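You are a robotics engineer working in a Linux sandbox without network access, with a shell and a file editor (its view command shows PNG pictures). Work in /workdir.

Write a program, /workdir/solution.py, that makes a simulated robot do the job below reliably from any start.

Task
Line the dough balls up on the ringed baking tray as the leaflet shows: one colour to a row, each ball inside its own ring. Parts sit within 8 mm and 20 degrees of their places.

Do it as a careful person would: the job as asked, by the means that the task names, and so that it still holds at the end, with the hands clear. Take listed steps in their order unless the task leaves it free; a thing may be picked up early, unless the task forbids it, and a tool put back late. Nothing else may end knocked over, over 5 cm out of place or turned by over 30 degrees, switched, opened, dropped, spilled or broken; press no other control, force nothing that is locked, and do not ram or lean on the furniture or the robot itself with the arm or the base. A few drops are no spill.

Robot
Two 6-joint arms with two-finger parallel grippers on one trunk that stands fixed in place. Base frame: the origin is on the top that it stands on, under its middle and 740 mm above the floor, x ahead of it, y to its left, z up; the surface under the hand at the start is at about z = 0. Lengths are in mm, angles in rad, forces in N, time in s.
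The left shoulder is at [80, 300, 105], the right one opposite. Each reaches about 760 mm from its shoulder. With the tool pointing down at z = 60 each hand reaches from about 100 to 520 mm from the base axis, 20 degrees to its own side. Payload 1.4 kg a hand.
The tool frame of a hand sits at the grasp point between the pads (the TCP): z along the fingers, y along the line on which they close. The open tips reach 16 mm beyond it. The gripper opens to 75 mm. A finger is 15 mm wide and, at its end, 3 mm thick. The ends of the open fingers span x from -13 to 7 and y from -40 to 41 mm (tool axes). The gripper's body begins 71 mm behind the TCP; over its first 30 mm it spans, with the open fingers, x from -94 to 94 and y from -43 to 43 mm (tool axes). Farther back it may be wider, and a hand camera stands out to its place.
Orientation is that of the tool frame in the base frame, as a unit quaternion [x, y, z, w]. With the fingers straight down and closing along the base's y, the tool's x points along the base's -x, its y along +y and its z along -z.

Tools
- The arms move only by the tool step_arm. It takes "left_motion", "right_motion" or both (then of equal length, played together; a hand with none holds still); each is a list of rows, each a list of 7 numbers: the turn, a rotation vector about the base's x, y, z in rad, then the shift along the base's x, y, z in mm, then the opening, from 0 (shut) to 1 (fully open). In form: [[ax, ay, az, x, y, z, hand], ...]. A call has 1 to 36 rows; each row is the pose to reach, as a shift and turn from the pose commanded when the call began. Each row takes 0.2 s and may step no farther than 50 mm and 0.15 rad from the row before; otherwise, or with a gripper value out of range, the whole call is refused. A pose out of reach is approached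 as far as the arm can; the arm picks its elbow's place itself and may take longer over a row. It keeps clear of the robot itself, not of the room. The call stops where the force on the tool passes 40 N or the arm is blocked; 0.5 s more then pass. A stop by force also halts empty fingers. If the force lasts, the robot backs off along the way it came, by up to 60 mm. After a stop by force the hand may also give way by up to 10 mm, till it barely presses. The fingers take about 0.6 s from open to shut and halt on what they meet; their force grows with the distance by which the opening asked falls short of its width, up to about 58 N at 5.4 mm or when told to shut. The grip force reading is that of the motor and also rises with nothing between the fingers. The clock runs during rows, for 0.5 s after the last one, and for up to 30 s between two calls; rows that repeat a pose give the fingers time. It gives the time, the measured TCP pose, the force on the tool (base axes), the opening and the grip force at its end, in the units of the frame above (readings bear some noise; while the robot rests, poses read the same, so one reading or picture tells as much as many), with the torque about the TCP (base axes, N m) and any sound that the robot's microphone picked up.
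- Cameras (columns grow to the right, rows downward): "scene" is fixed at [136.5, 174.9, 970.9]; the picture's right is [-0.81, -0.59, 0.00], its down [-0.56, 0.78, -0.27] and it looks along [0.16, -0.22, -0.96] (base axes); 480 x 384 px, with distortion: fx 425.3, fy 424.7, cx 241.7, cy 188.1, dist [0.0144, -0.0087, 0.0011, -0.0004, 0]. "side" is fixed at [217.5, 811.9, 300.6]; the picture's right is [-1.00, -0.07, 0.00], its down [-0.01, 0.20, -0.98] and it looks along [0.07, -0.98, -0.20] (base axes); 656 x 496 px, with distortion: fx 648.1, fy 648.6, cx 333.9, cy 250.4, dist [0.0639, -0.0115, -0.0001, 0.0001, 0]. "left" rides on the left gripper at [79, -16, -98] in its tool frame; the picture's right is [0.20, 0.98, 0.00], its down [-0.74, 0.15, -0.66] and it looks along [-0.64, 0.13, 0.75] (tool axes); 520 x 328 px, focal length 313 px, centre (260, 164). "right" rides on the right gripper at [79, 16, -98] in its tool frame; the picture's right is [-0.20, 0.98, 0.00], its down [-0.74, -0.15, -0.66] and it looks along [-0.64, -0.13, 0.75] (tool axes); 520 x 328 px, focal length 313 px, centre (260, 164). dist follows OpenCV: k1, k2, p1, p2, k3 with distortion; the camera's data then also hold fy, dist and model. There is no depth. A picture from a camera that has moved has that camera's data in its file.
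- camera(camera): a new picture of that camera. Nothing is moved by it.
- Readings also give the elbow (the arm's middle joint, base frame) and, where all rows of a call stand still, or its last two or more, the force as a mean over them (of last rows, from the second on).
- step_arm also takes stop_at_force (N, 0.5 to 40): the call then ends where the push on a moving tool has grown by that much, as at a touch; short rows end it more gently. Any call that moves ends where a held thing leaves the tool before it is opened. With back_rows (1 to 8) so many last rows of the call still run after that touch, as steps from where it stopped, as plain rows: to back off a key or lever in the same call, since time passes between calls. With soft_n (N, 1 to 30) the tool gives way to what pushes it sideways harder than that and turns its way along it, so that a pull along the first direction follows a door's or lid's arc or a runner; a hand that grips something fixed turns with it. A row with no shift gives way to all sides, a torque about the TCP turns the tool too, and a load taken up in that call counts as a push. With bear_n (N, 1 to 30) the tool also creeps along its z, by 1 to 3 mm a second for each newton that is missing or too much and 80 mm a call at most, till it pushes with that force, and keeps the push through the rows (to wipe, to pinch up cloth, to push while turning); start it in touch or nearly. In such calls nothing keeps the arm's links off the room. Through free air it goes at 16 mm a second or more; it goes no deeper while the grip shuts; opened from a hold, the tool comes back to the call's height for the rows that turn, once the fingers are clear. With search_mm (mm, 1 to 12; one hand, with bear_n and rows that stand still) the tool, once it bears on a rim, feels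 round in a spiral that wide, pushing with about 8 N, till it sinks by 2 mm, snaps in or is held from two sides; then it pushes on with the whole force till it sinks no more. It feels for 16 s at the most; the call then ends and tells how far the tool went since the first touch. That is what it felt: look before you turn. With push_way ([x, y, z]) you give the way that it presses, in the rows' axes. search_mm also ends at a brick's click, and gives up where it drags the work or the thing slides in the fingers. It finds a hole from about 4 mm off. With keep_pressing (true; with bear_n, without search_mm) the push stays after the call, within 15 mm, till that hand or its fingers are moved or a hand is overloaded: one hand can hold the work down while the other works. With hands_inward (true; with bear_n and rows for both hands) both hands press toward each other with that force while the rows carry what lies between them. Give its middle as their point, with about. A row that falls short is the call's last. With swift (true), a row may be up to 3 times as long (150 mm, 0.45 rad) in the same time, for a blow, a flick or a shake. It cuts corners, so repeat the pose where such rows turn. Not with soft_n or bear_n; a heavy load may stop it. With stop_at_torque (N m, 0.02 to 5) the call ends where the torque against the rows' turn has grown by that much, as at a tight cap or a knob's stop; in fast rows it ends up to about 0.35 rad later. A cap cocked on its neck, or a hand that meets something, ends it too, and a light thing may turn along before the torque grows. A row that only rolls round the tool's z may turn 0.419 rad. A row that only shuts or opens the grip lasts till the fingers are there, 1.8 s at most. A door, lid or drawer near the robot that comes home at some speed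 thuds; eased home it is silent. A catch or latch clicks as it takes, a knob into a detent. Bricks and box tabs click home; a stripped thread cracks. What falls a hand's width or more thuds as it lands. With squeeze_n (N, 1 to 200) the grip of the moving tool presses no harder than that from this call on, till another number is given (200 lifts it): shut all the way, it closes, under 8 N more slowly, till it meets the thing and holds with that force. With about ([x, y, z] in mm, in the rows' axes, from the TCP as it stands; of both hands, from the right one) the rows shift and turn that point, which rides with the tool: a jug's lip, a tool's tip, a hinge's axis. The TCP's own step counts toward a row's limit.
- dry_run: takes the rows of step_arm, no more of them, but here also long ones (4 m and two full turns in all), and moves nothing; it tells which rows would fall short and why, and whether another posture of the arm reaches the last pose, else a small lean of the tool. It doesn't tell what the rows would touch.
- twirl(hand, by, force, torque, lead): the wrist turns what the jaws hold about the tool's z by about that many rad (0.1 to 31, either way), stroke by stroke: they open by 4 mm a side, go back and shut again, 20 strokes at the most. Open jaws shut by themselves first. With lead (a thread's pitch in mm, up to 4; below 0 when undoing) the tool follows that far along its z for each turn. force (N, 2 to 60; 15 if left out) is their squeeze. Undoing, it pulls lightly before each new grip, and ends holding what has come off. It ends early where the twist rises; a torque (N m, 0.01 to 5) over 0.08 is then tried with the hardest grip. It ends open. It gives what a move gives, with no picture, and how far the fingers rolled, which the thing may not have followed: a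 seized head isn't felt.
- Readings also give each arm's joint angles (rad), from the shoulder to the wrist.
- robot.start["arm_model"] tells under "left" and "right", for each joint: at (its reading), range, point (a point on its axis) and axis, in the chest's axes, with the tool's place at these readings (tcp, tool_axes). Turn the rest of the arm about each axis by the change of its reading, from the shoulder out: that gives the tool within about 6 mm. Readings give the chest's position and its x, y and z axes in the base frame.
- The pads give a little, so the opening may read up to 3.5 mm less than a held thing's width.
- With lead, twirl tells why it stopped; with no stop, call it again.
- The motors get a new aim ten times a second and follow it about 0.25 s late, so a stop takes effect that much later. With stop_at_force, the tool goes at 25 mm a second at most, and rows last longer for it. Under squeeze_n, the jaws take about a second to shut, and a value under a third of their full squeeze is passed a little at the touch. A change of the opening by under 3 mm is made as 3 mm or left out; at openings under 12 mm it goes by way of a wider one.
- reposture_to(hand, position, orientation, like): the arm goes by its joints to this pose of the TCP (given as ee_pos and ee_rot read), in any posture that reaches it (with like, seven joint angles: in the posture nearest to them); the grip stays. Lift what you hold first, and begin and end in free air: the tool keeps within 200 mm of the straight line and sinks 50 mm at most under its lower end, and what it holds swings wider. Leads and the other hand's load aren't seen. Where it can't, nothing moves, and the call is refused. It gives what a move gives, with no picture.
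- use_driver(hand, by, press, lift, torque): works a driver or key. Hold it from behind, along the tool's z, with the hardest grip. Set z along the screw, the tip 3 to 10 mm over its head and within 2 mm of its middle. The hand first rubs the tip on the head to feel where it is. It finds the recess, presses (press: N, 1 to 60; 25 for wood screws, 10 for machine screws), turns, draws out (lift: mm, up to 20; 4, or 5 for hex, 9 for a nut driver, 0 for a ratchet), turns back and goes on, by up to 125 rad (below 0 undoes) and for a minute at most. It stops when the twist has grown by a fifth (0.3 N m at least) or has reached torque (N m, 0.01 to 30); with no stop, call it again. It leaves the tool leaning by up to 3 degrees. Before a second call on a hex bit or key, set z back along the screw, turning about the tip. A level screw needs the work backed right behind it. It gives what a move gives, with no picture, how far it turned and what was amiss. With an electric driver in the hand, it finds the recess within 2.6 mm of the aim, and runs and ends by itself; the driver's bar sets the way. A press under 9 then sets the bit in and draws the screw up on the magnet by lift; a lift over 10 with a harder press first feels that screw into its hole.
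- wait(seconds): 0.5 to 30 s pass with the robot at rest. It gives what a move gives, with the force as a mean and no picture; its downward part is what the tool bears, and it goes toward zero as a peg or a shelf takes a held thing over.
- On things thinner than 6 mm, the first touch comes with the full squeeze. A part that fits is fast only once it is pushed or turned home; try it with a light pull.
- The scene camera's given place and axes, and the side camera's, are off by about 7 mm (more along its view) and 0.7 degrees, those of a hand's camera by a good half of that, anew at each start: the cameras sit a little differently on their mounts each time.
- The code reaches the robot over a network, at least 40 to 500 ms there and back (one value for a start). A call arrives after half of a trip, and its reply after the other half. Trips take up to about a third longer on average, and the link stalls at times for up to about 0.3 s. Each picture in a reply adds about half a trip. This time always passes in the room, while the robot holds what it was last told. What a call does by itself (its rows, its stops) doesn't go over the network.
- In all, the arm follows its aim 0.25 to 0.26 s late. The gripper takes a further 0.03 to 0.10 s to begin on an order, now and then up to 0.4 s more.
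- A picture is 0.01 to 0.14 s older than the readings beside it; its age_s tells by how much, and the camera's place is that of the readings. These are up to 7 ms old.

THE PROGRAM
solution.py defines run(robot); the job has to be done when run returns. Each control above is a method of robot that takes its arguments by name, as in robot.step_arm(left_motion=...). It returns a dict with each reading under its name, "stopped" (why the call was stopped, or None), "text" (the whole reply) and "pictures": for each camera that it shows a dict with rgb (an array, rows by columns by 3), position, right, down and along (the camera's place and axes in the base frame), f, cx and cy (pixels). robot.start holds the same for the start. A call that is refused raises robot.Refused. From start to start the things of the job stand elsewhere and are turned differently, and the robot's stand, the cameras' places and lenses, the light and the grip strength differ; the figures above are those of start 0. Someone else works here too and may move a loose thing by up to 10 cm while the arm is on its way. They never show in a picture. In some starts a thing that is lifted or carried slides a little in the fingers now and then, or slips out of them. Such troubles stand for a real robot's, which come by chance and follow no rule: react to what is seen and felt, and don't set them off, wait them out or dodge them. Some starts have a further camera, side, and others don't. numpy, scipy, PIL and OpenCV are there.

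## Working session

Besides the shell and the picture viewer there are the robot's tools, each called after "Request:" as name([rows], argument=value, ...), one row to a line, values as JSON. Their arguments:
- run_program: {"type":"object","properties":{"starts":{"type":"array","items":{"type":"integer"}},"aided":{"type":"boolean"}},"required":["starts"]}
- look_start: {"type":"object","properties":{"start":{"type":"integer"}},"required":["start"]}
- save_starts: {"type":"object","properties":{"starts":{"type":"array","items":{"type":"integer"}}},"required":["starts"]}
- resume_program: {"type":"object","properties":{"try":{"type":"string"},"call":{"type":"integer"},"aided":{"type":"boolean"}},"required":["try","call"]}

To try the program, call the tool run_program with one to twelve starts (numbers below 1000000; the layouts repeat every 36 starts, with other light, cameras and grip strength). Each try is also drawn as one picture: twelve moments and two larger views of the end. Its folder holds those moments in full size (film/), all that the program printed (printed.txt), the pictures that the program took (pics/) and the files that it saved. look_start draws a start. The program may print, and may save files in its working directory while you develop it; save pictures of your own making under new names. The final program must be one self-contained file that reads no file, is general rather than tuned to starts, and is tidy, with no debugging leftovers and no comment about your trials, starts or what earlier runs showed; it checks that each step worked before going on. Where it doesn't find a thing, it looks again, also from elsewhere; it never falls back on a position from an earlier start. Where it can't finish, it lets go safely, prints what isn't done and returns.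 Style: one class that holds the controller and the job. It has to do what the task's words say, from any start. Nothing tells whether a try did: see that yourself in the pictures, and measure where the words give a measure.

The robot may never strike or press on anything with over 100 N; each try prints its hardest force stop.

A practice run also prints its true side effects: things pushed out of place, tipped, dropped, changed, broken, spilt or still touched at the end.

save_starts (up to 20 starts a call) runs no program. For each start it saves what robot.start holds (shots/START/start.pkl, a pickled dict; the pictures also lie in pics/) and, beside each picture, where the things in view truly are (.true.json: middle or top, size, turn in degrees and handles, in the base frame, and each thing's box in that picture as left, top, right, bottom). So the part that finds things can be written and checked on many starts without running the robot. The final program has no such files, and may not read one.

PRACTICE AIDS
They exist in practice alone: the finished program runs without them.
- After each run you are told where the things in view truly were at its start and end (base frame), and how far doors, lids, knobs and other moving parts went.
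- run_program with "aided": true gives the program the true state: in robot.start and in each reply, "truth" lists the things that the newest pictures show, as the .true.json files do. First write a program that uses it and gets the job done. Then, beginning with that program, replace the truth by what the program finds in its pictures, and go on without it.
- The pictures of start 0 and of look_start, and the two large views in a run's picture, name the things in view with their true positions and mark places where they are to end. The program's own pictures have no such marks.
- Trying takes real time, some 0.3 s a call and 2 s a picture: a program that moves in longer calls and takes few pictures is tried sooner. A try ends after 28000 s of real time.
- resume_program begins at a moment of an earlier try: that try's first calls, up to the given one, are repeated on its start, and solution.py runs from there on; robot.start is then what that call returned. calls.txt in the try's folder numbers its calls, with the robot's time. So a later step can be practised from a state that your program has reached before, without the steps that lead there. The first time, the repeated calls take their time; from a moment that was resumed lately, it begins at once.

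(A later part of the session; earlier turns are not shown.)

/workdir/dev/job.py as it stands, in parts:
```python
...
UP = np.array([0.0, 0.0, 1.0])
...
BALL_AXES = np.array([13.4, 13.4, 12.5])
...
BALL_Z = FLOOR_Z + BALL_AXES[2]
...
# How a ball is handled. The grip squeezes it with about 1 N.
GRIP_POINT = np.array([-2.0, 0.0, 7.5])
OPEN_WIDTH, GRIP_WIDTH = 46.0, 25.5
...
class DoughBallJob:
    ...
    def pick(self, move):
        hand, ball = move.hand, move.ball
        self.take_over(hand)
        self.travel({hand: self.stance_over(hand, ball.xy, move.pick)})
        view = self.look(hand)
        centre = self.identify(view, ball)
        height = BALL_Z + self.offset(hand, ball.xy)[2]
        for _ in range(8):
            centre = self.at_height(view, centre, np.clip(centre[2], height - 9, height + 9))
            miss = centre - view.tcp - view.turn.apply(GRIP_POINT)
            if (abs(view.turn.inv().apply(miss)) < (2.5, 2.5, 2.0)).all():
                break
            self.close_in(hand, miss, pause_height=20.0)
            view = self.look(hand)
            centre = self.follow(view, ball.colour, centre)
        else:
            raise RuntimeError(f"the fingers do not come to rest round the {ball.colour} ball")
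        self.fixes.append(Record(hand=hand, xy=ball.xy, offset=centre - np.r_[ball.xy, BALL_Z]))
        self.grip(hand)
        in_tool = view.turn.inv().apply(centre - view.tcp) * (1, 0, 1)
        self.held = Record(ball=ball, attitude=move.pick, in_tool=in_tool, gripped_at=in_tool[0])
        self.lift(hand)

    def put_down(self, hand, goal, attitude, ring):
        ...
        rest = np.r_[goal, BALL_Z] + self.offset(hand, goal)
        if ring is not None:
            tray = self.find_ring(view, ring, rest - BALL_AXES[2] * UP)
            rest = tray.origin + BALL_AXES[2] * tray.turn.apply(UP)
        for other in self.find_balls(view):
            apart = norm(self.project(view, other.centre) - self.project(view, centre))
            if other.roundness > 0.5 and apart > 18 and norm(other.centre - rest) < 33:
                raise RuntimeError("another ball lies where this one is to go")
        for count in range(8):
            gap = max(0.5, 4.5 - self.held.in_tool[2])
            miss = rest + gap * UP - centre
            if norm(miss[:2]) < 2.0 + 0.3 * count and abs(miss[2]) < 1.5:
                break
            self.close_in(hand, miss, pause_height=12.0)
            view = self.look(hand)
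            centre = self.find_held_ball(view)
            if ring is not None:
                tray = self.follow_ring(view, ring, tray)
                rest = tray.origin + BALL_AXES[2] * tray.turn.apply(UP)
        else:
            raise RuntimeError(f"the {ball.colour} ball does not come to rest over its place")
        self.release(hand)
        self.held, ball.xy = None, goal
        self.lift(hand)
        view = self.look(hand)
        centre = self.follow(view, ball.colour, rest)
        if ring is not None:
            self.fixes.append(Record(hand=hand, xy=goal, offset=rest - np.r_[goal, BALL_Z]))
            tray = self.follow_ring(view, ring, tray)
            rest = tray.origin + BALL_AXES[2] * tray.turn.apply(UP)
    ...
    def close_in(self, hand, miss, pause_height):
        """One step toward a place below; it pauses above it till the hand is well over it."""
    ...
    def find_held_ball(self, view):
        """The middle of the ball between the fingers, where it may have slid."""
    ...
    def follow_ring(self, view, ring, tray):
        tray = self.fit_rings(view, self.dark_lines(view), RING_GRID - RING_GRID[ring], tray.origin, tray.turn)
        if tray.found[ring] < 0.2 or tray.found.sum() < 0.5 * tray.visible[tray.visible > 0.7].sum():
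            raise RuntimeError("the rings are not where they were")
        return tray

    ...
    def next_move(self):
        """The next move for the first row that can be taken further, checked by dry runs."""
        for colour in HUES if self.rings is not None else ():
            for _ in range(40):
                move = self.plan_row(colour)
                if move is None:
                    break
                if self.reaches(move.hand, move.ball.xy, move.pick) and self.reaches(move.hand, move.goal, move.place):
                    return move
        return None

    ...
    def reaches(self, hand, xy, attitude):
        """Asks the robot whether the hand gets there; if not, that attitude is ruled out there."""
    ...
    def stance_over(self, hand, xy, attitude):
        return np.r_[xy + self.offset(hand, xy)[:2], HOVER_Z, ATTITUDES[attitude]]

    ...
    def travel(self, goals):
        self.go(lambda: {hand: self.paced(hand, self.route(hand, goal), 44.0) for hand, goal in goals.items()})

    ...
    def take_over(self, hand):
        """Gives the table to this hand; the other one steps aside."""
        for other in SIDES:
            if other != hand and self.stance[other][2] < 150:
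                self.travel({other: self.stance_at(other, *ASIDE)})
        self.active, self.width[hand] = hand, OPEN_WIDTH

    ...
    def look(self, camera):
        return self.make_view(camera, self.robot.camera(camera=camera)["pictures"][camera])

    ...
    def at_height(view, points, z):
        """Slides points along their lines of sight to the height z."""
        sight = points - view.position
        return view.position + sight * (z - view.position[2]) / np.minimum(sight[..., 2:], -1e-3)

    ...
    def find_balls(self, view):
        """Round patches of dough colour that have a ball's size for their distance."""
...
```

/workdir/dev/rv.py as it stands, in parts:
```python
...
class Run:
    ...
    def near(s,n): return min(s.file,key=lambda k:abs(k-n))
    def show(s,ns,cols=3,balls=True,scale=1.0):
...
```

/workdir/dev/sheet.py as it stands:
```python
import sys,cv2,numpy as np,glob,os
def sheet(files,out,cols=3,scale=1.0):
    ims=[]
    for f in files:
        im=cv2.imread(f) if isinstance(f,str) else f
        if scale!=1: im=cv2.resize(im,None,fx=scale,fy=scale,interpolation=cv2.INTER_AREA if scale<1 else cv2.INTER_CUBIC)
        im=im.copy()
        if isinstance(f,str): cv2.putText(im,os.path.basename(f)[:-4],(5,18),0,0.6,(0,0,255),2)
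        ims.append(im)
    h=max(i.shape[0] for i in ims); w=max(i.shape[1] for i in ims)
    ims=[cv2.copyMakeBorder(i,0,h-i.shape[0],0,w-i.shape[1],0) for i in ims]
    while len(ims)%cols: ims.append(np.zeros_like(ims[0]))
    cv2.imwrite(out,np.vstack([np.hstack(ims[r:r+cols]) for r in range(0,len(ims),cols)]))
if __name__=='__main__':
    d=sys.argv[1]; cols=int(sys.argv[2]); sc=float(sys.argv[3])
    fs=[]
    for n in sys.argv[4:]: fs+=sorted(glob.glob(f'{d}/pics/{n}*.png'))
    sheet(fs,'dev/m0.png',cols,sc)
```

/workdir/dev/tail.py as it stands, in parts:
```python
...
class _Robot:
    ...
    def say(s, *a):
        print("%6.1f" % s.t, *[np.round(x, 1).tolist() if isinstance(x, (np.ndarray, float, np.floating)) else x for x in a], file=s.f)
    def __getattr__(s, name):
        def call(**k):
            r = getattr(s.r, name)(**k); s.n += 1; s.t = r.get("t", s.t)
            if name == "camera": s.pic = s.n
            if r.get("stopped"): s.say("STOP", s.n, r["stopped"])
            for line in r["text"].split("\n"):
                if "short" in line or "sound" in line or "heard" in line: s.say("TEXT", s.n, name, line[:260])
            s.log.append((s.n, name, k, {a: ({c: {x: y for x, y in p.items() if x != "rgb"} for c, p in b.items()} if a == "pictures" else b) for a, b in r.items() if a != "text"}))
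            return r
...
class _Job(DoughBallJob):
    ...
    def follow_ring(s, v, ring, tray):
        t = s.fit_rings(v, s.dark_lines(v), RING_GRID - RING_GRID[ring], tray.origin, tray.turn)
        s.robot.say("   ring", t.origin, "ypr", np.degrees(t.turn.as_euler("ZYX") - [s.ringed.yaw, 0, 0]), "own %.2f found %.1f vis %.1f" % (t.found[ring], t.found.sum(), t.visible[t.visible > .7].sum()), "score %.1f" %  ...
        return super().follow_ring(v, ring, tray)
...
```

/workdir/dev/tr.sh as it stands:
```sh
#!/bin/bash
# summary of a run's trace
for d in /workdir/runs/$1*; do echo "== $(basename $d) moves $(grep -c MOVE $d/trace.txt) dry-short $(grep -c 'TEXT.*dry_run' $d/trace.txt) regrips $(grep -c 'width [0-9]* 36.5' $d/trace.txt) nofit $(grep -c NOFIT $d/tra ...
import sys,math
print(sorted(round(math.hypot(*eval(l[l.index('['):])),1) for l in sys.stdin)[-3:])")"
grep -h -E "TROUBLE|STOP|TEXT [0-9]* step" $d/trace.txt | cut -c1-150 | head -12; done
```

```bash
cd /workdir; python3 - <<'E'
import math
L=[l for l in open('runs/021_start24/trace.txt') if 'TEXT' not in l]
last=0
for i,l in enumerate(L):
    if 'MOVE' in l: last=i
    if 'END True' in l and math.hypot(*eval(l[l.index('['):]))>4:
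        print(L[last][:150].rstrip())
        for m in L[i-9:i+1]: print(m[:120].rstrip())
E
cd dev; python3 - <<'E'
from rv import *
A=Run('021_start8'); B=Run('021_start24')
ims=[cv2.imread(A.file[A.near(n)]) for n in (416,418)]+[cv2.imread(B.file[B.near(n)]) for n in (685,687)]
sheet(ims,'m0.png',2,1.0)
E
```

```text
 101.5 MOVE right yellow [286.1, -150.6] r 271.0 [0.0, 15.0] -> [268.6, -100.5] r 288.7 [0.0, 50.0] ring None cost 5.0
 123.1    held [-3.0, -0.0, 7.4] -> [-3.0, -0.4, 6.9] raw [-1.9, -0.2, 5.5] 0.81
 123.1    miss 95 [-4.0, 1.2, -49.9] at [263.4, -107.6, 69.9] aim-read [-0.6, -0.0, 0.1]
 125.6    held [-3.0, -0.4, 6.9] -> [-3.0, -0.4, 6.7] raw [-2.2, -0.2, 5.6] 0.92
 125.6    miss 97 [1.4, 1.5, -13.8] at [258.2, -108.1, 33.6] aim-read [0.6, 1.6, -1.5]
 127.7    held [-3.0, -0.4, 6.7] -> [-3.0, -0.3, 5.8] raw [-2.1, -0.1, 4.6] 0.84
 127.7    miss 99 [1.8, 0.4, -1.8] at [257.9, -107.2, 20.4] aim-read [2.3, 2.2, -2.1]
 129.4    held [-3.0, -0.3, 5.8] -> [-3.0, -0.3, 5.7] raw [-2.0, -0.1, 4.5] 0.86
 131.0   width 101 46.0 45.4 N 0.1 z 20.4 F [-2.0, -3.2, 7.6] fix [-7.1, -6.6, -1.4]
 133.3    ball raw-prior [-3.8, 3.5, 3.0] 1.00 tool [0.3, 3.1, 53.9]
 133.3   END True dev [-3.2, 3.3]
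 133.3 MOVE right yellow [342.2, -148.2] r 320.4 [16.0, 0.0] -> [266.0, 149.7] r 494.6 [16.0, 0.0] ring 11 cost 7.9
 155.8    miss 123 [4.5, 2.3, -8.7] at [259.2, 128.6, 35.7] aim-read [2.5, 1.1, 2.0]
 157.8    held [-2.6, -1.0, 10.0] -> [-2.8, -1.1, 10.3] raw [-0.3, -0.5, 7.1] 0.88
 157.8    ring [265.6, 135.0, 3.3] ypr [-0.2, 2.7, -1.2] own 0.68 found 9.8 vis 7.8 score 0.0
 157.8    miss 125 [-1.4, -0.8, -5.8] at [264.7, 131.3, 31.6] aim-read [1.5, 0.8, -2.6]
 159.7    held [-2.8, -1.1, 10.3] -> [-2.6, -0.9, 10.1] raw [-0.1, -0.4, 6.9] 0.89
 159.7    ring [265.7, 135.2, 3.5] ypr [-0.2, 2.8, -1.1] own 0.45 found 9.5 vis 6.9 score 0.0
 161.4   width 127 46.0 45.7 N 0.1 z 24.7 F [-3.0, -4.7, -1.5] fix [-8.0, -4.7, -3.6]
 163.8    ball raw-prior [-5.2, -5.0, 2.3] 0.95 tool [12.3, 1.8, 47.0]
 163.8    ring [263.2, 135.4, 4.7] ypr [-0.0, 2.7, -1.0] own 0.72 found 11.8 vis 11.2 score 0.0
 163.8   END True dev [-2.1, -4.4]
 502.5 MOVE right green [406.0, -146.2] r 378.6 [0.0, 0.0] -> [284.6, -99.5] r 301.1 [0.0, 0.0] ring None cost 4.4
 518.6   width 428 28.5 28.1 N 0.2 z 20.1 F [-3.8, -2.1, -0.1] fix [-9.4, -4.4, -2.4]
 519.8   width 428 25.9 25.2 N 0.4 z 19.9 F [-1.8, -0.2, 0.8] fix [-9.4, -4.4, -2.4]
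 524.2    held [-2.9, -0.0, 7.6] -> [-2.9, -0.4, 6.3] raw [-3.0, -0.4, 6.4] 0.84
 524.2    miss 433 [-0.9, -0.5, -50.0] at [278.2, -107.8, 70.4] aim-read [1.0, 1.3, -0.4]
 526.7    held [-2.9, -0.4, 6.3] -> [-2.9, -0.4, 6.3] raw [-3.1, -0.5, 6.6] 0.91
 526.7    miss 435 [0.1, -0.0, -13.9] at [276.6, -108.0, 34.4] aim-read [1.7, 1.0, -2.4]
 528.8    held [-2.9, -0.4, 6.3] -> [-2.9, -0.3, 5.9] raw [-4.3, -0.6, 7.6] 0.86
 530.6   width 437 46.0 46.1 N 0.1 z 21.0 F [0.1, -1.5, 4.0] fix [-9.4, -4.4, -2.4]
 533.0    ball raw-prior [-6.2, 4.9, 1.7] 1.00 tool [-2.7, 9.7, 52.5]
 533.0   END True dev [-5.9, 5.2]
1302.2 MOVE right brown [266.2, -115.0] r 277.0 [0.0, 50.0] -> [316.5, -97.4] r 326.9 [0.0, 15.0] ring None cost 8.0
1320.7    held [-3.4, -0.0, 8.1] -> [-3.4, -0.3, 7.3] raw [-3.7, -0.4, 7.6] 0.89
1320.7    miss 1236 [-2.7, -1.0, -50.1] at [312.6, -104.2, 70.6] aim-read [0.5, 0.0, -0.6]
1323.2    held [-3.4, -0.3, 7.3] -> [-3.4, -0.4, 7.2] raw [-3.7, -0.4, 7.6] 0.95
1323.2    miss 1238 [0.7, 0.0, -13.6] at [309.3, -105.5, 33.9] aim-read [1.1, 0.4, -2.0]
1325.2    held [-3.4, -0.4, 7.2] -> [-3.4, -0.3, 5.9] raw [-4.4, -0.5, 7.0] 0.91
1325.2    miss 1240 [0.8, 0.7, -1.8] at [308.9, -106.0, 20.8] aim-read [2.1, 0.9, -2.5]
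1326.9    held [-3.4, -0.3, 5.9] -> [-3.4, -0.3, 5.6] raw [-4.2, -0.5, 6.6] 0.92
1328.6   width 1242 46.0 45.5 N 0.1 z 20.7 F [-1.6, -1.8, 5.9] fix [-3.8, -5.9, -1.0]
1330.9    ball raw-prior [-6.3, 6.3, 2.7] 1.00 tool [-1.6, 10.1, 53.6]
1330.9   END True dev [-5.8, 6.4]
1330.9 MOVE right brown [310.8, -91.0] r 326.4 [0.0, 33.0] -> [286.6, -131.4] r 282.5 [0.0, 15.0] ring None cost 8.2
1341.1   width 1253 28.5 28.7 N 0.0 z 21.9 F [-1.4, -1.2, 2.0] fix [-1.5, -7.9, -1.2]
1342.2   width 1253 26.3 25.7 N 0.4 z 21.9 F [-1.5, -1.0, 0.5] fix [-1.5, -7.9, -1.2]
1346.5    held [-2.8, -0.0, 7.7] -> [-2.8, -0.2, 6.8] raw [-2.5, -0.2, 6.4] 0.92
1346.5    miss 1258 [-2.1, 1.1, -48.7] at [281.5, -139.8, 69.2] aim-read [0.7, 2.0, 0.8]
1349.0    held [-2.8, -0.2, 6.8] -> [-2.8, -0.2, 6.7] raw [-2.6, -0.2, 6.5] 0.92
1349.0    miss 1260 [-0.4, -0.6, -14.7] at [280.1, -137.9, 35.6] aim-read [-0.1, 1.2, -2.3]
1351.0    held [-2.8, -0.2, 6.7] -> [-2.8, -0.1, 6.2] raw [-3.6, -0.2, 7.3] 0.83
1352.7   width 1262 46.0 45.6 N 0.0 z 20.8 F [2.2, 0.2, 7.0] fix [-1.5, -7.9, -1.2]
1355.1    ball raw-prior [-4.4, 1.3, 1.1] 1.00 tool [-1.8, 4.0, 53.7]
1355.1   END True dev [-4.1, 1.3]
1355.1 MOVE right brown [282.5, -130.1] r 279.9 [0.0, 0.0] -> [316.5, -97.4] r 326.9 [0.0, 0.0] ring None cost 7.8
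1373.4   width 1284 28.5 28.7 N 0.1 z 20.3 F [-1.9, -0.5, 3.0] fix [-1.2, -7.6, -2.6]
1374.5   width 1284 26.3 25.8 N 0.7 z 20.4 F [-1.8, 0.3, 2.3] fix [-1.2, -7.6, -2.6]
1378.6    held [-2.7, -0.0, 7.6] -> [-2.7, -0.5, 7.7] raw [-1.4, -0.3, 6.0] 0.80
1378.6    miss 1289 [-1.6, -0.4, -48.7] at [312.6, -105.3, 69.9] aim-read [0.9, 0.9, 0.1]
1381.1    held [-2.7, -0.5, 7.7] -> [-2.7, -0.6, 7.6] raw [-1.4, -0.3, 6.0] 0.88
1381.1    miss 1291 [0.4, -0.4, -14.4] at [310.9, -105.3, 35.6] aim-read [1.1, 0.5, -2.3]
1383.2    held [-2.7, -0.6, 7.6] -> [-2.7, -0.5, 7.3] raw [-2.3, -0.4, 6.8] 0.91
1384.8   width 1293 46.0 45.7 N 0.1 z 20.7 F [0.7, -1.4, 2.9] fix [-1.2, -7.6, -2.6]
1387.2    ball raw-prior [-4.7, 2.6, 1.4] 1.00 tool [-3.3, 6.3, 54.2]
1387.2   END True dev [-4.5, 2.7]
```

View /workdir/dev/m0.png

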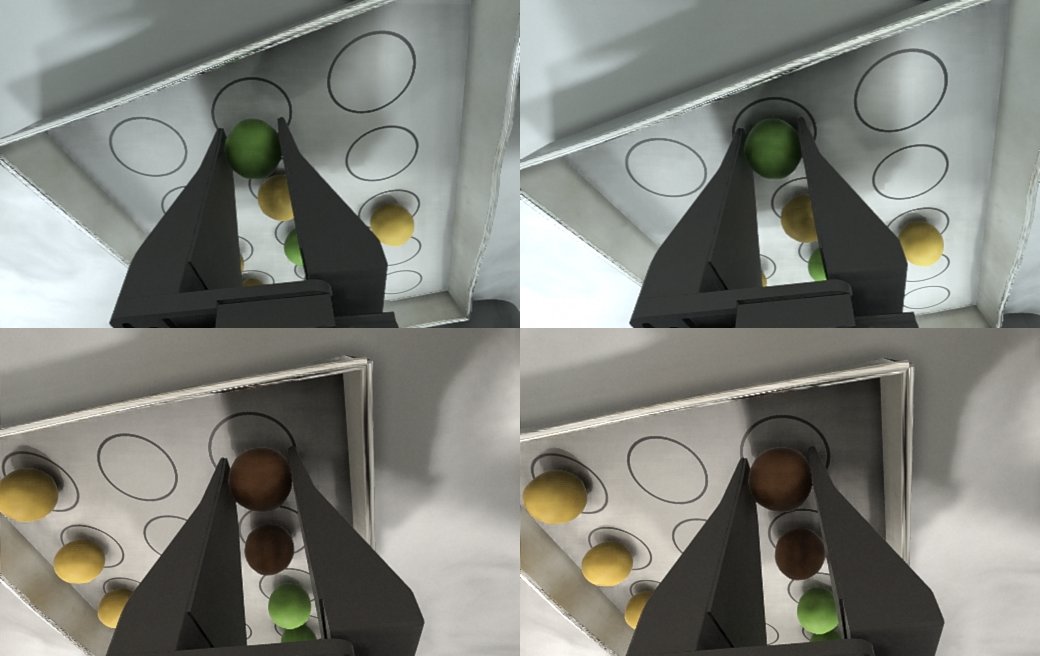

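```bash
cd /workdir; cat > dev/ed.py <<'E'
class Ed:
    def __init__(s,f='/workdir/dev/job.py'): s.f=f; s.s=open(f).read()
    def __call__(s,a,b):
        assert s.s.count(a)==1,(s.s.count(a),a)
        s.s=s.s.replace(a,b)
    def between(s,a,b,new):
        i=s.s.index(a); j=s.s.index(b,i); s.s=s.s[:i]+new+s.s[j:]
    def save(s):
        import ast; ast.parse(s.s); open(s.f,'w').write(s.s)
E
cd dev; python3 - <<'E'
from ed import *
rep=Ed()
rep("GRIP_POINT = np.array([-2.0, 0.0, 7.5])","GRIP_POINT = np.array([-2.0, 0.0, 9.3])")
rep("""                if self.reaches(move.hand, move.ball.xy, move.pick) and""","""                self.take_over(move.hand)
                if self.reaches(move.hand, move.ball.xy, move.pick) and""")
rep("""        self.take_over(hand)
        self.travel({hand: self.stance_over(hand, ball.xy, move.pick)})""","""        self.travel({hand: self.stance_over(hand, ball.xy, move.pick)})""")
rep.between("        for count in range(8):\n            gap =","        else:\n            raise RuntimeError(f\"the {ball.colour} ball does not come",
'''        floor = -np.inf
        for count in range(8):
            rest[2] = max(rest[2], floor)
            depth = self.held.in_tool[2]
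            miss = rest + max(1.2, GRIP_POINT[2] + 0.5 - depth) * UP - centre
            if norm(miss[:2]) < 2.0 + 0.3 * count and -1.5 - 0.4 * count < miss[2] < 1.5 + 0.2 * count:
                break
            self.close_in(hand, miss, pause_height=12.0)
            view = self.look(hand)
            centre = self.find_held_ball(view)
            if ring is not None:
                tray = self.follow_ring(view, ring, tray)
                rest = tray.origin + BALL_AXES[2] * tray.turn.apply(UP)
            # A ball that is pushed up between the fingers has met the floor.
            if self.held.in_tool[2] < depth - 1.2 and centre[2] < rest[2] + 6:
                floor = centre[2]
''')
rep("""        if tray.found[ring] < 0.2 or tray.found.sum() < 0.5 * tray.visible[tray.visible > 0.7].sum():
""","""        missed = tray.found[ring] < 0.5 * tray.visible[ring] - 0.15
        if missed or tray.found.sum() < max(0.8, 0.5 * tray.visible[tray.visible > 0.7].sum()):
""")
rep.save()
t=Ed('/workdir/dev/tail.py')
t('s.say("TEXT", s.n, name, line[:260])','s.say("TEXT", s.n, name, line[:40], line[line.find("(row"):][:90])')
t('"own %.2f found %.1f vis %.1f" % (t.found[ring],','"own %.2f/%.2f found %.1f vis %.1f" % (t.found[ring], t.visible[ring],')
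t.save()
E
cd ..; cat dev/job.py dev/tail.py > solution.py
cat > dev/ev.py <<'E'
"""usage: echo '<truly at the end line>' | python3 ev.py"""
import sys,re,numpy as np
for line in sys.stdin:
    P=[(np.array(eval(m[0])),float(m[1])) for m in re.findall(r'(\[[^\]]*\]), turned (-?[\d.]+)',line)]
    if not P: continue
    (c,y),B=P[0],np.array([p[0] for p in P[1:]]); y=np.radians(y)
    L=(B[:,:2]-c[:2])@[[np.cos(y),-np.sin(y)],[np.sin(y),np.cos(y)]]
    G=np.round(L/[52,60]); d=np.linalg.norm(L-G*[52,60],axis=1)
    print(len(B),'rows',G[:,1].astype(int).tolist(),'distinct',len({tuple(g) for g in G}),'max %.1f'%d.max())
E
```

```text
(no output)
```

Request:
run_program(starts=[1,2,3,5])

```text
start 1: the program ran to its end; ended at 603 s after 432 calls; force stops 0; side effects: none; picture: runs/022_start1/film.png
truly, at the start (base frame, mm): ringed baking tray middle [302.0, 364.0, 14.0], turned -107.0 degrees; chilled dough ball middle [197.0, -72.0, 16.0], turned -5.0 degrees; chilled dough ball middle [310.0, -3.0, 16.0], turned 91.0 degrees; chilled dough ball middle [259.0, -131.0, 16.0], turned 138.0 degrees; chilled dough ball middle [317.0, -125.0, 16.0], turned -130.0 degrees; chilled dough ball middle [252.0, -68.0, 16.0], turned -84.0 degrees; chilled dough ball middle [386.0, -181.0, 16.0], turned 4.0 degrees; chilled dough ball middle [314.0, -63.0, 16.0], turned -153.0 degrees; chilled dough ball middle [325.0, -186.0, 16.0], turned -103.0 degrees; chilled dough ball middle [245.0, -7.0, 16.0], turned -165.0 degrees; chilled dough ball middle [205.0, -197.0, 16.0], turned -103.0 degrees; chilled dough ball middle [203.0, -138.0, 16.0], turned -81.0 degrees; chilled dough ball middle [266.0, -193.0, 16.0], turned -61.0 degrees; chilled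 dough ball middle [372.0, -58.0, 16.0], turned -11.0 degrees; chilled dough ball middle [190.0, -12.0, 16.0], turned -178.0 degrees; chilled dough ball middle [366.0, 5.0, 16.0], turned -38.0 degrees
truly, at the end (base frame, mm): ringed baking tray middle [302.0, 364.0, 14.0], turned -107.0 degrees; chilled dough ball middle [375.0, 398.0, 16.0], turned 81.0 degrees; chilled dough ball middle [360.0, 346.0, 16.0], turned 150.0 degrees; chilled dough ball middle [328.0, 247.0, 16.0], turned 121.0 degrees; chilled dough ball middle [344.0, 297.0, 16.0], turned -37.0 degrees; chilled dough ball middle [390.0, 445.0, 16.0], turned -14.0 degrees; chilled dough ball middle [303.0, 363.0, 16.0], turned 131.0 degrees; chilled dough ball middle [289.0, 315.0, 16.0], turned -2.0 degrees; chilled dough ball middle [272.0, 264.0, 16.0], turned -6.0 degrees; chilled dough ball middle [317.0, 413.0, 16.0], turned -82.0 degrees; chilled dough ball middle [333.0, 465.0, 16.0], turned -5.0 degrees; chilled dough ball middle [274.0, 480.0, 16.0], turned -41.0 degrees; chilled dough ball middle [213.0, 282.0, 16.0], turned 58.0 degrees; chilled dough ball middle [229.0, 331.0, 16.0], turned -22.0 degrees; chilled dough ball middle [260.0, 430.0, 16.0], turned -78.0 degrees; chilled dough ball middle [246.0, 382.0, 16.0], turned 122.0 degrees
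Done: each ball lies in a ring of its colour's row.

start 2: the program ran to its end; ended at 487 s after 317 calls; force stops 0; side effects: none; picture: runs/022_start2/film.png
truly, at the start (base frame, mm): ringed baking tray middle [312.0, 432.0, 14.0], turned 64.0 degrees; chilled dough ball middle [186.0, 21.0, 16.0], turned 9.0 degrees; chilled dough ball middle [279.0, 116.0, 16.0], turned 106.0 degrees; chilled dough ball middle [262.0, -20.0, 16.0], turned 153.0 degrees; chilled dough ball middle [316.0, 0.0, 16.0], turned -115.0 degrees; chilled dough ball middle [239.0, 39.0, 16.0], turned -69.0 degrees; chilled dough ball middle [397.0, -38.0, 16.0], turned 19.0 degrees; chilled dough ball middle [298.0, 59.0, 16.0], turned -138.0 degrees; chilled dough ball middle [339.0, -57.0, 16.0], turned -88.0 degrees; chilled dough ball middle [217.0, 96.0, 16.0], turned -151.0 degrees; chilled dough ball middle [226.0, -98.0, 16.0], turned -88.0 degrees; chilled dough ball middle [209.0, -41.0, 16.0], turned -67.0 degrees; chilled dough ball middle [284.0, -79.0, 16.0], turned -47.0 degrees; chilled dough ball middle [352.0, 79.0, 16.0], turned 3.0 degrees; chilled dough ball middle [165.0, 78.0, 16.0], turned -163.0 degrees; chilled dough ball middle [331.0, 138.0, 16.0], turned -23.0 degrees
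truly, at the end (base frame, mm): ringed baking tray middle [312.0, 432.0, 14.0], turned 64.0 degrees; chilled dough ball middle [322.0, 313.0, 16.0], turned 116.0 degrees; chilled dough ball middle [390.0, 452.0, 16.0], turned 172.0 degrees; chilled dough ball middle [346.0, 360.0, 16.0], turned -138.0 degrees; chilled dough ball middle [413.0, 500.0, 16.0], turned -36.0 degrees; chilled dough ball middle [368.0, 407.0, 16.0], turned 26.0 degrees; chilled dough ball middle [267.0, 338.0, 16.0], turned -17.0 degrees; chilled dough ball middle [336.0, 478.0, 16.0], turned -60.0 degrees; chilled dough ball middle [290.0, 385.0, 16.0], turned -107.0 degrees; chilled dough ball middle [314.0, 432.0, 16.0], turned -70.0 degrees; chilled dough ball middle [357.0, 525.0, 16.0], turned -60.0 degrees; chilled dough ball middle [280.0, 504.0, 16.0], turned 44.0 degrees; chilled dough ball middle [213.0, 364.0, 16.0], turned -56.0 degrees; chilled dough ball middle [236.0, 410.0, 16.0], turned 72.0 degrees; chilled dough ball middle [258.0, 457.0, 16.0], turned -60.0 degrees; chilled dough ball middle [305.0, 552.0, 16.0], turned 54.0 degrees
Done: each ball lies in a ring of its colour's row.

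start 3: the program ran to its end; ended at 437 s after 182 calls; force stops 0; side effects: none; picture: runs/022_start3/film.png
truly, at the start (base frame, mm): ringed baking tray middle [313.0, 395.0, 14.0], turned 144.0 degrees; chilled dough ball middle [170.0, -61.0, 16.0], turned -1.0 degrees; chilled dough ball middle [277.0, 17.0, 16.0], turned 96.0 degrees; chilled dough ball middle [237.0, -114.0, 16.0], turned 143.0 degrees; chilled dough ball middle [294.0, -104.0, 16.0], turned -125.0 degrees; chilled dough ball middle [224.0, -52.0, 16.0], turned -79.0 degrees; chilled dough ball middle [367.0, -154.0, 16.0], turned 9.0 degrees; chilled dough ball middle [287.0, -42.0, 16.0], turned -148.0 degrees; chilled dough ball middle [307.0, -163.0, 16.0], turned -98.0 degrees; chilled dough ball middle [213.0, 8.0, 16.0], turned -160.0 degrees; chilled dough ball middle [188.0, -184.0, 16.0], turned -98.0 degrees; chilled dough ball middle [181.0, -125.0, 16.0], turned -76.0 degrees; chilled dough ball middle [249.0, -176.0, 16.0], turned -57.0 degrees; chilled dough ball middle [343.0, -32.0, 16.0], turned -6.0 degrees; chilled dough ball middle [158.0, -1.0, 16.0], turned -173.0 degrees; chilled dough ball middle [332.0, 30.0, 16.0], turned -33.0 degrees
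truly, at the end (base frame, mm): ringed baking tray middle [313.0, 395.0, 14.0], turned 144.0 degrees; chilled dough ball middle [170.0, -61.0, 16.0], turned -1.0 degrees; chilled dough ball middle [281.0, 17.0, 16.0], turned 97.0 degrees; chilled dough ball middle [237.0, -114.0, 16.0], turned 143.0 degrees; chilled dough ball middle [294.0, -104.0, 16.0], turned -125.0 degrees; chilled dough ball middle [224.0, -52.0, 16.0], turned -79.0 degrees; chilled dough ball middle [367.0, -154.0, 16.0], turned 9.0 degrees; chilled dough ball middle [287.0, -42.0, 16.0], turned -148.0 degrees; chilled dough ball middle [307.0, -163.0, 16.0], turned -98.0 degrees; chilled dough ball middle [213.0, 8.0, 16.0], turned -160.0 degrees; chilled dough ball middle [188.0, -184.0, 16.0], turned -98.0 degrees; chilled dough ball middle [181.0, -125.0, 16.0], turned -76.0 degrees; chilled dough ball middle [249.0, -176.0, 16.0], turned -57.0 degrees; chilled dough ball middle [343.0, -32.0, 16.0], turned -6.0 degrees; chilled dough ball middle [158.0, -1.0, 16.0], turned -173.0 degrees; chilled dough ball middle [332.0, 30.0, 16.0], turned -33.0 degrees
Looking again: the yellow ball is no longer where it was.
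Looking again: the yellow ball is no longer where it was.
Looking again: the yellow ball is no longer where it was.
Looking again: the yellow ball is no longer where it was.
Looking again: the yellow ball is no longer where it was.
Looking again: the yellow ball is no longer where it was.
Looking again: the yellow ball is no longer where it was.
Looking again: the yellow ball is no longer where it was.
Looking again: the yellow ball is no longer where it was.
Looking again: the yellow ball is no longer where it was.
Looking again: the yellow ball is no longer where it was.
Looking again: the yellow ball is no longer where it was.
Looking again: the yellow ball is no longer where it was.
Looking again: the ringed tray is no longer where it was.
Looking again: the ringed tray is no longer where it was.
Not done: the yellow row lacks 5 of its 5 balls.
Not done: the green row lacks 5 of its 5 balls.
Not done: the brown row lacks 5 of its 5 balls.

start 5: the program ran to its end; ended at 541 s after 380 calls; force stops 0; side effects: none; picture: runs/022_start5/film.png
truly, at the start (base frame, mm): ringed baking tray middle [289.0, 292.0, 14.0], turned 103.0 degrees; chilled dough ball middle [174.0, -36.0, 16.0], turned -4.0 degrees; chilled dough ball middle [286.0, 36.0, 16.0], turned 93.0 degrees; chilled dough ball middle [239.0, -93.0, 16.0], turned 140.0 degrees; chilled dough ball middle [296.0, -85.0, 16.0], turned -128.0 degrees; chilled dough ball middle [229.0, -30.0, 16.0], turned -82.0 degrees; chilled dough ball middle [366.0, -139.0, 16.0], turned 6.0 degrees; chilled dough ball middle [292.0, -24.0, 16.0], turned -151.0 degrees; chilled dough ball middle [306.0, -145.0, 16.0], turned -101.0 degrees; chilled dough ball middle [221.0, 31.0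, 16.0], turned -164.0 degrees; chilled dough ball middle [186.0, -160.0, 16.0], turned -101.0 degrees; chilled dough ball middle [182.0, -101.0, 16.0], turned -79.0 degrees; chilled dough ball middle [248.0, -155.0, 16.0], turned -60.0 degrees; chilled dough ball middle [349.0, -16.0, 16.0], turned -9.0 degrees; chilled dough ball middle [166.0, 25.0, 16.0], turned -176.0 degrees; chilled dough ball middle [341.0, 46.0, 16.0], turned -36.0 degrees
truly, at the end (base frame, mm): ringed baking tray middle [289.0, 292.0, 14.0], turned 103.0 degrees; chilled dough ball middle [358.0, 254.0, 16.0], turned 59.0 degrees; chilled dough ball middle [347.0, 302.0, 16.0], turned 143.0 degrees; chilled dough ball middle [371.0, 202.0, 16.0], turned -153.0 degrees; chilled dough ball middle [327.0, 404.0, 16.0], turned -17.0 degrees; chilled dough ball middle [336.0, 356.0, 16.0], turned -8.0 degrees; chilled dough ball middle [268.0, 392.0, 16.0], turned 135.0 degrees; chilled dough ball middle [303.0, 240.0, 16.0], turned -111.0 degrees; chilled dough ball middle [310.0, 190.0, 16.0], turned -61.0 degrees; chilled dough ball middle [279.0, 342.0, 16.0], turned -92.0 degrees; chilled dough ball middle [289.0, 291.0, 16.0], turned 41.0 degrees; chilled dough ball middle [240.0, 229.0, 16.0], turned -27.0 degrees; chilled dough ball middle [207.0, 379.0, 16.0], turned 81.0 degrees; chilled dough ball middle [252.0, 178.0, 16.0], turned 41.0 degrees; chilled dough ball middle [220.0, 329.0, 16.0], turned -74.0 degrees; chilled dough ball middle [229.0, 277.0, 16.0], turned 0.0 degrees
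Looking again: another ball has come near the green one.
Done: each ball lies in a ring of its colour's row.
```

```bash
cd /workdir; dev/tr.sh 022
```

```text
== 022_start1 moves 20 dry-short 0 regrips 0 nofit 0 worstdev [2.8, 2.9, 3.0]
== 022_start2 moves 15 dry-short 0 regrips 0 nofit 0 worstdev [1.5, 1.5, 1.7]
== 022_start3 moves 15 dry-short 0 regrips 0 nofit 0 worstdev []
  32.2 TROUBLE 14 the yellow ball is no longer where it was
  54.3 TROUBLE 23 the yellow ball is no longer where it was
  77.3 TROUBLE 32 the yellow ball is no longer where it was
 100.5 TROUBLE 41 the yellow ball is no longer where it was
 123.3 TROUBLE 50 the yellow ball is no longer where it was
 145.3 TROUBLE 59 the yellow ball is no longer where it was
 168.0 TROUBLE 68 the yellow ball is no longer where it was
 190.8 TROUBLE 77 the yellow ball is no longer where it was
 213.3 TROUBLE 86 the yellow ball is no longer where it was
 236.6 TROUBLE 95 the yellow ball is no longer where it was
 261.1 TROUBLE 104 the yellow ball is no longer where it was
 286.1 TROUBLE 113 the yellow ball is no longer where it was
== 022_start5 moves 18 dry-short 0 regrips 0 nofit 0 worstdev [3.1, 3.2, 3.6]
 321.4 TROUBLE 226 another ball has come near the green one
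```

```bash
cd /workdir; head -8 runs/022_start3/trace.txt | cut -c1-200; grep -B3 -A1 TROUBLE runs/022_start5/trace.txt | cut -c1-220; cd dev; python3 - <<'E'
from rv import *
R=Run('022_start3'); print([(l[0],l[2]['camera']) for l in R.cams[:7]])
v=R.view(R.cams[2][0]); J=R.J
print([(b.colour[0],J.at_height(v,b.centre,BALL_Z)[:2].round().tolist()) for b in J.find_balls(v)])
for n in (R.cams[3][0],R.cams[4][0]):
    v=R.view(n); print(n,v.camera,v.tcp,[(b.colour[0],b.centre.round().tolist(),round(b.roundness,1)) for b in J.find_balls(v)])
ims=[]
R.show([R.cams[2][0],R.cams[3][0],R.cams[4][0]],cols=3,scale=.85); a=cv2.imread('m0.png')
B=Run('022_start5'); B.show([226,224,B.near(233)],cols=3,scale=.85); b=cv2.imread('m0.png')
w=min(a.shape[1],b.shape[1]); cv2.imwrite('m0.png',np.vstack([a[:,:w],b[:,:w]]))
E
```

```text
   6.8 MOUNT left [2.1, 0.7, 2.3]
   6.8 MOUNT right [-0.7, 2.8, 0.8]
   6.8 SURVEY 15 empty [0, 1, 2, 3, 4, 5, 6, 7, 8, 9, 10, 11, 12, 13, 14] ('tray', [314.0, 390.0], -36, 'off', [418.1, 364.2, 394.2, 395.7, 280.9, 438.6, 336.1, 451.6, 500.2, 474.2, 448.4, 314.8, 317.
  17.5 REGISTER [2.1, -4.3, 0.0]
  23.0 MOVE left yellow [273.7, 13.8] r 357.1 [0.0, 0.0] -> [307.4, 468.8] r 299.5 [0.0, 0.0] ring 1 cost 0.0
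  32.2 TROUBLE 14 the yellow ball is no longer where it was
  34.3   width 14 46.0 46.0 N 0.1 z 71.0 F [-2.5, 2.6, -1.6] fix [2.1, -4.3, 0.0]
  34.3   END False dev [-33.7, -455.0]
 309.2    ball raw-prior [-0.8, 2.9, 1.5] 1.00 tool [-4.1, 2.4, 53.1]
 309.2   END True dev [-0.5, 3.1]
 314.7 MOVE left green [196.8, -56.9] r 382.2 [0.0, 15.0] -> [334.9, 173.2] r 302.8 [0.0, 33.0] ring 9 cost 0.2
 321.4 TROUBLE 226 another ball has come near the green one
 322.9   width 226 46.0 45.8 N 0.0 z 71.3 F [-0.6, 4.2, 0.0] fix [-21.9, 27.5, -3.6]
[(3, 'left'), (4, 'right'), (5, 'scene'), (8, 'right'), (14, 'left'), (18, 'scene'), (23, 'left')]
[('y', [233.0, -117.0]), ('y', [220.0, -55.0]), ('y', [290.0, -107.0]), ('y', [166.0, -63.0]), ('y', [274.0, 14.0]), ('g', [363.0, -158.0]), ('g', [283.0, -46.0]), ('g', [302.0, -167.0]), ('g', [184.0, -187.0]), ('b', [245.0, -179.0]), ('y', [778.0, 173.0]), ('b', [177.0, -128.0]), ('g', [210.0, 5.0]), ('b', [340.0, -36.0]), ('g', [778.0, 4.0]), ('b', [155.0, -4.0]), ('b', [329.0, 26.0])]
8 right [ 219.81 -127.31  110.42] [('b', [180.0, -135.0, 20.0], np.float64(0.5)), ('y', [169.0, -70.0, 16.0], np.float64(1.0)), ('b', [250.0, -183.0, 14.0], np.float64(1.0)), ('y', [237.0, -121.0, 13.0], np.float64(1.0)), ('b', [156.0, -9.0, 14.0], np.float64(1.0)), ('y', [223.0, -61.0, 14.0], np.float64(0.8)), ('g', [306.0, -170.0, 12.0], np.float64(1.0)), ('g', [210.0, 0.0, 12.0], np.float64(1.0)), ('y', [293.0, -111.0, 12.0], np.float64(0.9)), ('g', [364.0, -160.0, 12.0], np.float64(1.0)), ('g', [284.0, -49.0, 10.0], np.float64(1.0)), ('b', [342.0, -38.0, 7.0], np.float64(1.0)), ('b', [326.0, 20.0, 10.0], np.float64(0.8))]
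14 left [275.38  10.27  70.8 ] [('y', [178.0, -35.0, 18.0], np.float64(0.4)), ('y', [232.0, -31.0, 17.0], np.float64(1.0)), ('y', [291.0, 33.0, 17.0], np.float64(1.0)), ('g', [224.0, 32.0, 28.0], np.float64(0.5)), ('b', [185.0, -92.0, 22.0], np.float64(0.5)), ('b', [345.0, 41.0, 18.0], np.float64(1.0)), ('y', [240.0, -91.0, 14.0], np.float64(1.0)), ('g', [294.0, -26.0, 16.0], np.float64(1.0)), ('b', [247.0, -154.0, 9.0], np.float64(1.0)), ('g', [364.0, -141.0, 7.0], np.float64(1.0)), ('b', [348.0, -18.0, 18.0], np.float64(0.6)), ('y', [295.0, -288.0, 19.0], np.float64(0.6))]
```

View /workdir/dev/m0.png

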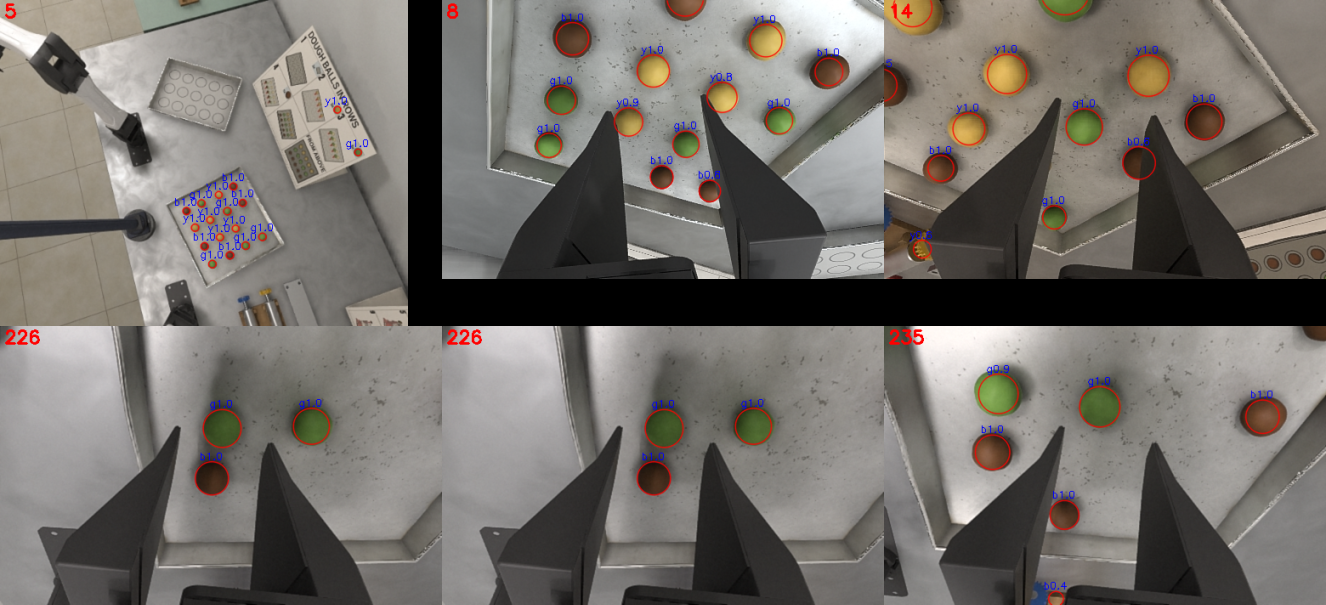

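```bash
cd /workdir; python3 - <<'E'
import re,glob,numpy as np
for d in ['021_start24','021_start8','022_start1','022_start2','022_start5']:
    L=open(f'runs/{d}/trace.txt').read().split('\n'); out={}; 
    for l in L:
        if 'REGISTER' in l: print(d,l.split('REGISTER')[1])
        if 'MOVE' in l:
            h=l.split()[2]; P=[eval(x) for x in re.findall(r'\[[^\]]*\]',l)]; ring='None' not in l; first=True; T=None
        if ' width ' in l and first and ' 28.5 ' in l:
            first=False; out.setdefault(h,[]).append((P[0],eval(l[l.rindex('['):])))
        if '   ring ' in l: T=eval(re.findall(r'\[[^\]]*\]',l)[0])
        if 'END True' in l and ring: out.setdefault(h,[]).append((P[2],np.r_[T[0]-P[2][0],T[1]-P[2][1],T[2]-3]))
    for h,v in out.items():
        X=np.array([a for a,b in v]); O=np.array([b for a,b in v]); b=np.array([60,300 if h=='left' else -300.])
        A=np.c_[np.ones(len(X)),(X-X.mean(0))/100]; c=np.linalg.lstsq(A,O,rcond=None)[0]; r=O-A@c
        print('  ',h,len(X),'at',X.mean(0).round(),'mean',c[0].round(1),'d/dx',c[1].round(1),'d/dy',c[2].round(1),'resid',r.std(0).round(1),abs(r).max(0).round(1))
E
grep MOVE runs/022_start5/trace.txt | cut -c1-130 | sed -n 1,12p
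```

```text
021_start24  [-12.4, -5.1, 0.0]
   right 41 at [325. -73.] mean [-6.6 -8.5 -1.7] d/dx [-3.  -0.8 -1.2] d/dy [ 0.3 -5.   1. ] resid [4.5 1.9 1.4] [10.9  4.9  3.4]
   left 22 at [318. 129.] mean [-6.6 -0.8 -1.4] d/dx [-4.  -0.7  0.3] d/dy [-3.7 -5.  -0. ] resid [4.1 2.2 1.9] [10.5  6.   4.4]
021_start8  [19.6, 12.9, 0.0]
   right 35 at [ 245. -103.] mean [14.3 17.1  1.4] d/dx [ 1.3 -0.3 -0.7] d/dy [-0.6  2.9  1.7] resid [2.2 5.1 1.3] [ 5.8 10.4  4.9]
   left 6 at [268.  68.] mean [14.1  6.6  1.3] d/dx [-0.6 -2.  -1.1] d/dy [ 1.  -3.9 -0.8] resid [0.8 2.9 0.7] [1.3 3.8 1.3]
022_start1  [-13.4, 9.9, 0.0]
   left 30 at [292. 157.] mean [-12.   -0.9   0.2] d/dx [-0.   2.3 -1.1] d/dy [-1.   0.6 -0.3] resid [2.5 2.3 0.9] [6.1 5.8 1.8]
   right 5 at [ 309. -173.] mean [-11.8   2.7  -1.5] d/dx [ 3.4 -1.5 -0.6] d/dy [-5.3  4.1  2.1] resid [0.7 0.3 0.7] [1.2 0.6 1. ]
022_start2  [6.6, 10.6, 0.0]
   left 30 at [285. 214.] mean [ 7.1 11.5 -0.2] d/dx [0.6 1.1 0.1] d/dy [-0.2  0.6 -0.3] resid [1.  1.  0.7] [2.1 1.9 1.7]
022_start5  [-22.8, 34.1, 0.0]
   left 30 at [288. 107.] mean [-26.2  18.9  -1.4] d/dx [ 0.1  0.4 -1.2] d/dy [-0.8 -1.7 -0.2] resid [2.5 1.6 1.1] [5.5 3.5 2.7]
   right 2 at [ 355. -159.] mean [-20.8  25.9  -3.5] d/dx [ 3.6 -5.4  0.5] d/dy [ 0.3 -0.5  0. ] resid [0. 0. 0.] [0. 0. 0.]
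  21.3 MOVE left yellow [249.9, -45.2] r 394.0 [0.0, 0.0] -> [361.5, 336.7] r 303.7 [0.0, 0.0] ring 1 cost 0.0
  52.5 MOVE left yellow [195.3, -50.6] r 375.8 [0.0, 0.0] -> [382.8, 236.1] r 329.1 [0.0, 0.0] ring 3 cost 0.0
  80.8 MOVE left yellow [306.8, 20.7] r 372.7 [0.0, -15.0] -> [372.1, 286.5] r 312.4 [0.0, -15.0] ring 2 cost 0.0
 106.0 MOVE left yellow [258.2, -107.6] r 453.2 [0.0, 70.0] -> [393.6, 185.7] r 352.6 [0.0, 50.0] ring 4 cost 0.8
 136.9 MOVE left yellow [316.0, -101.1] r 475.8 [0.0, 105.0] -> [350.8, 386.9] r 303.5 [0.0, 70.0] ring 0 cost 1.4
 165.4 MOVE left green [242.6, 14.8] r 338.7 [0.0, 0.0] -> [303.0, 324.1] r 244.2 [0.0, 0.0] ring 6 cost 0.0
 192.3 MOVE left green [312.3, -39.8] r 423.2 [0.0, 15.0] -> [324.3, 223.6] r 275.1 [0.0, 15.0] ring 8 cost 0.1
 221.2 MOVE left green [205.6, -174.4] r 496.3 [0.0, 105.0] -> [313.6, 273.9] r 255.0 [0.0, 33.0] ring 7 cost 2.7
 259.3 MOVE right green [385.9, -155.9] r 356.3 [0.0, 0.0] -> [196.4, -60.0] r 276.1 [0.0, 0.0] ring None cost 3.2
 284.9 MOVE right green [324.8, -161.5] r 298.9 [0.0, 0.0] -> [260.0, -52.4] r 318.3 [0.0, 0.0] ring None cost 3.2
 314.7 MOVE left green [196.8, -56.9] r 382.2 [0.0, 15.0] -> [334.9, 173.2] r 302.8 [0.0, 33.0] ring 9 cost 0.2
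 331.8 MOVE left green [263.3, -59.4] r 412.9 [0.0, 15.0] -> [334.9, 173.3] r 302.7 [0.0, 33.0] ring 9 cost 0.2
```

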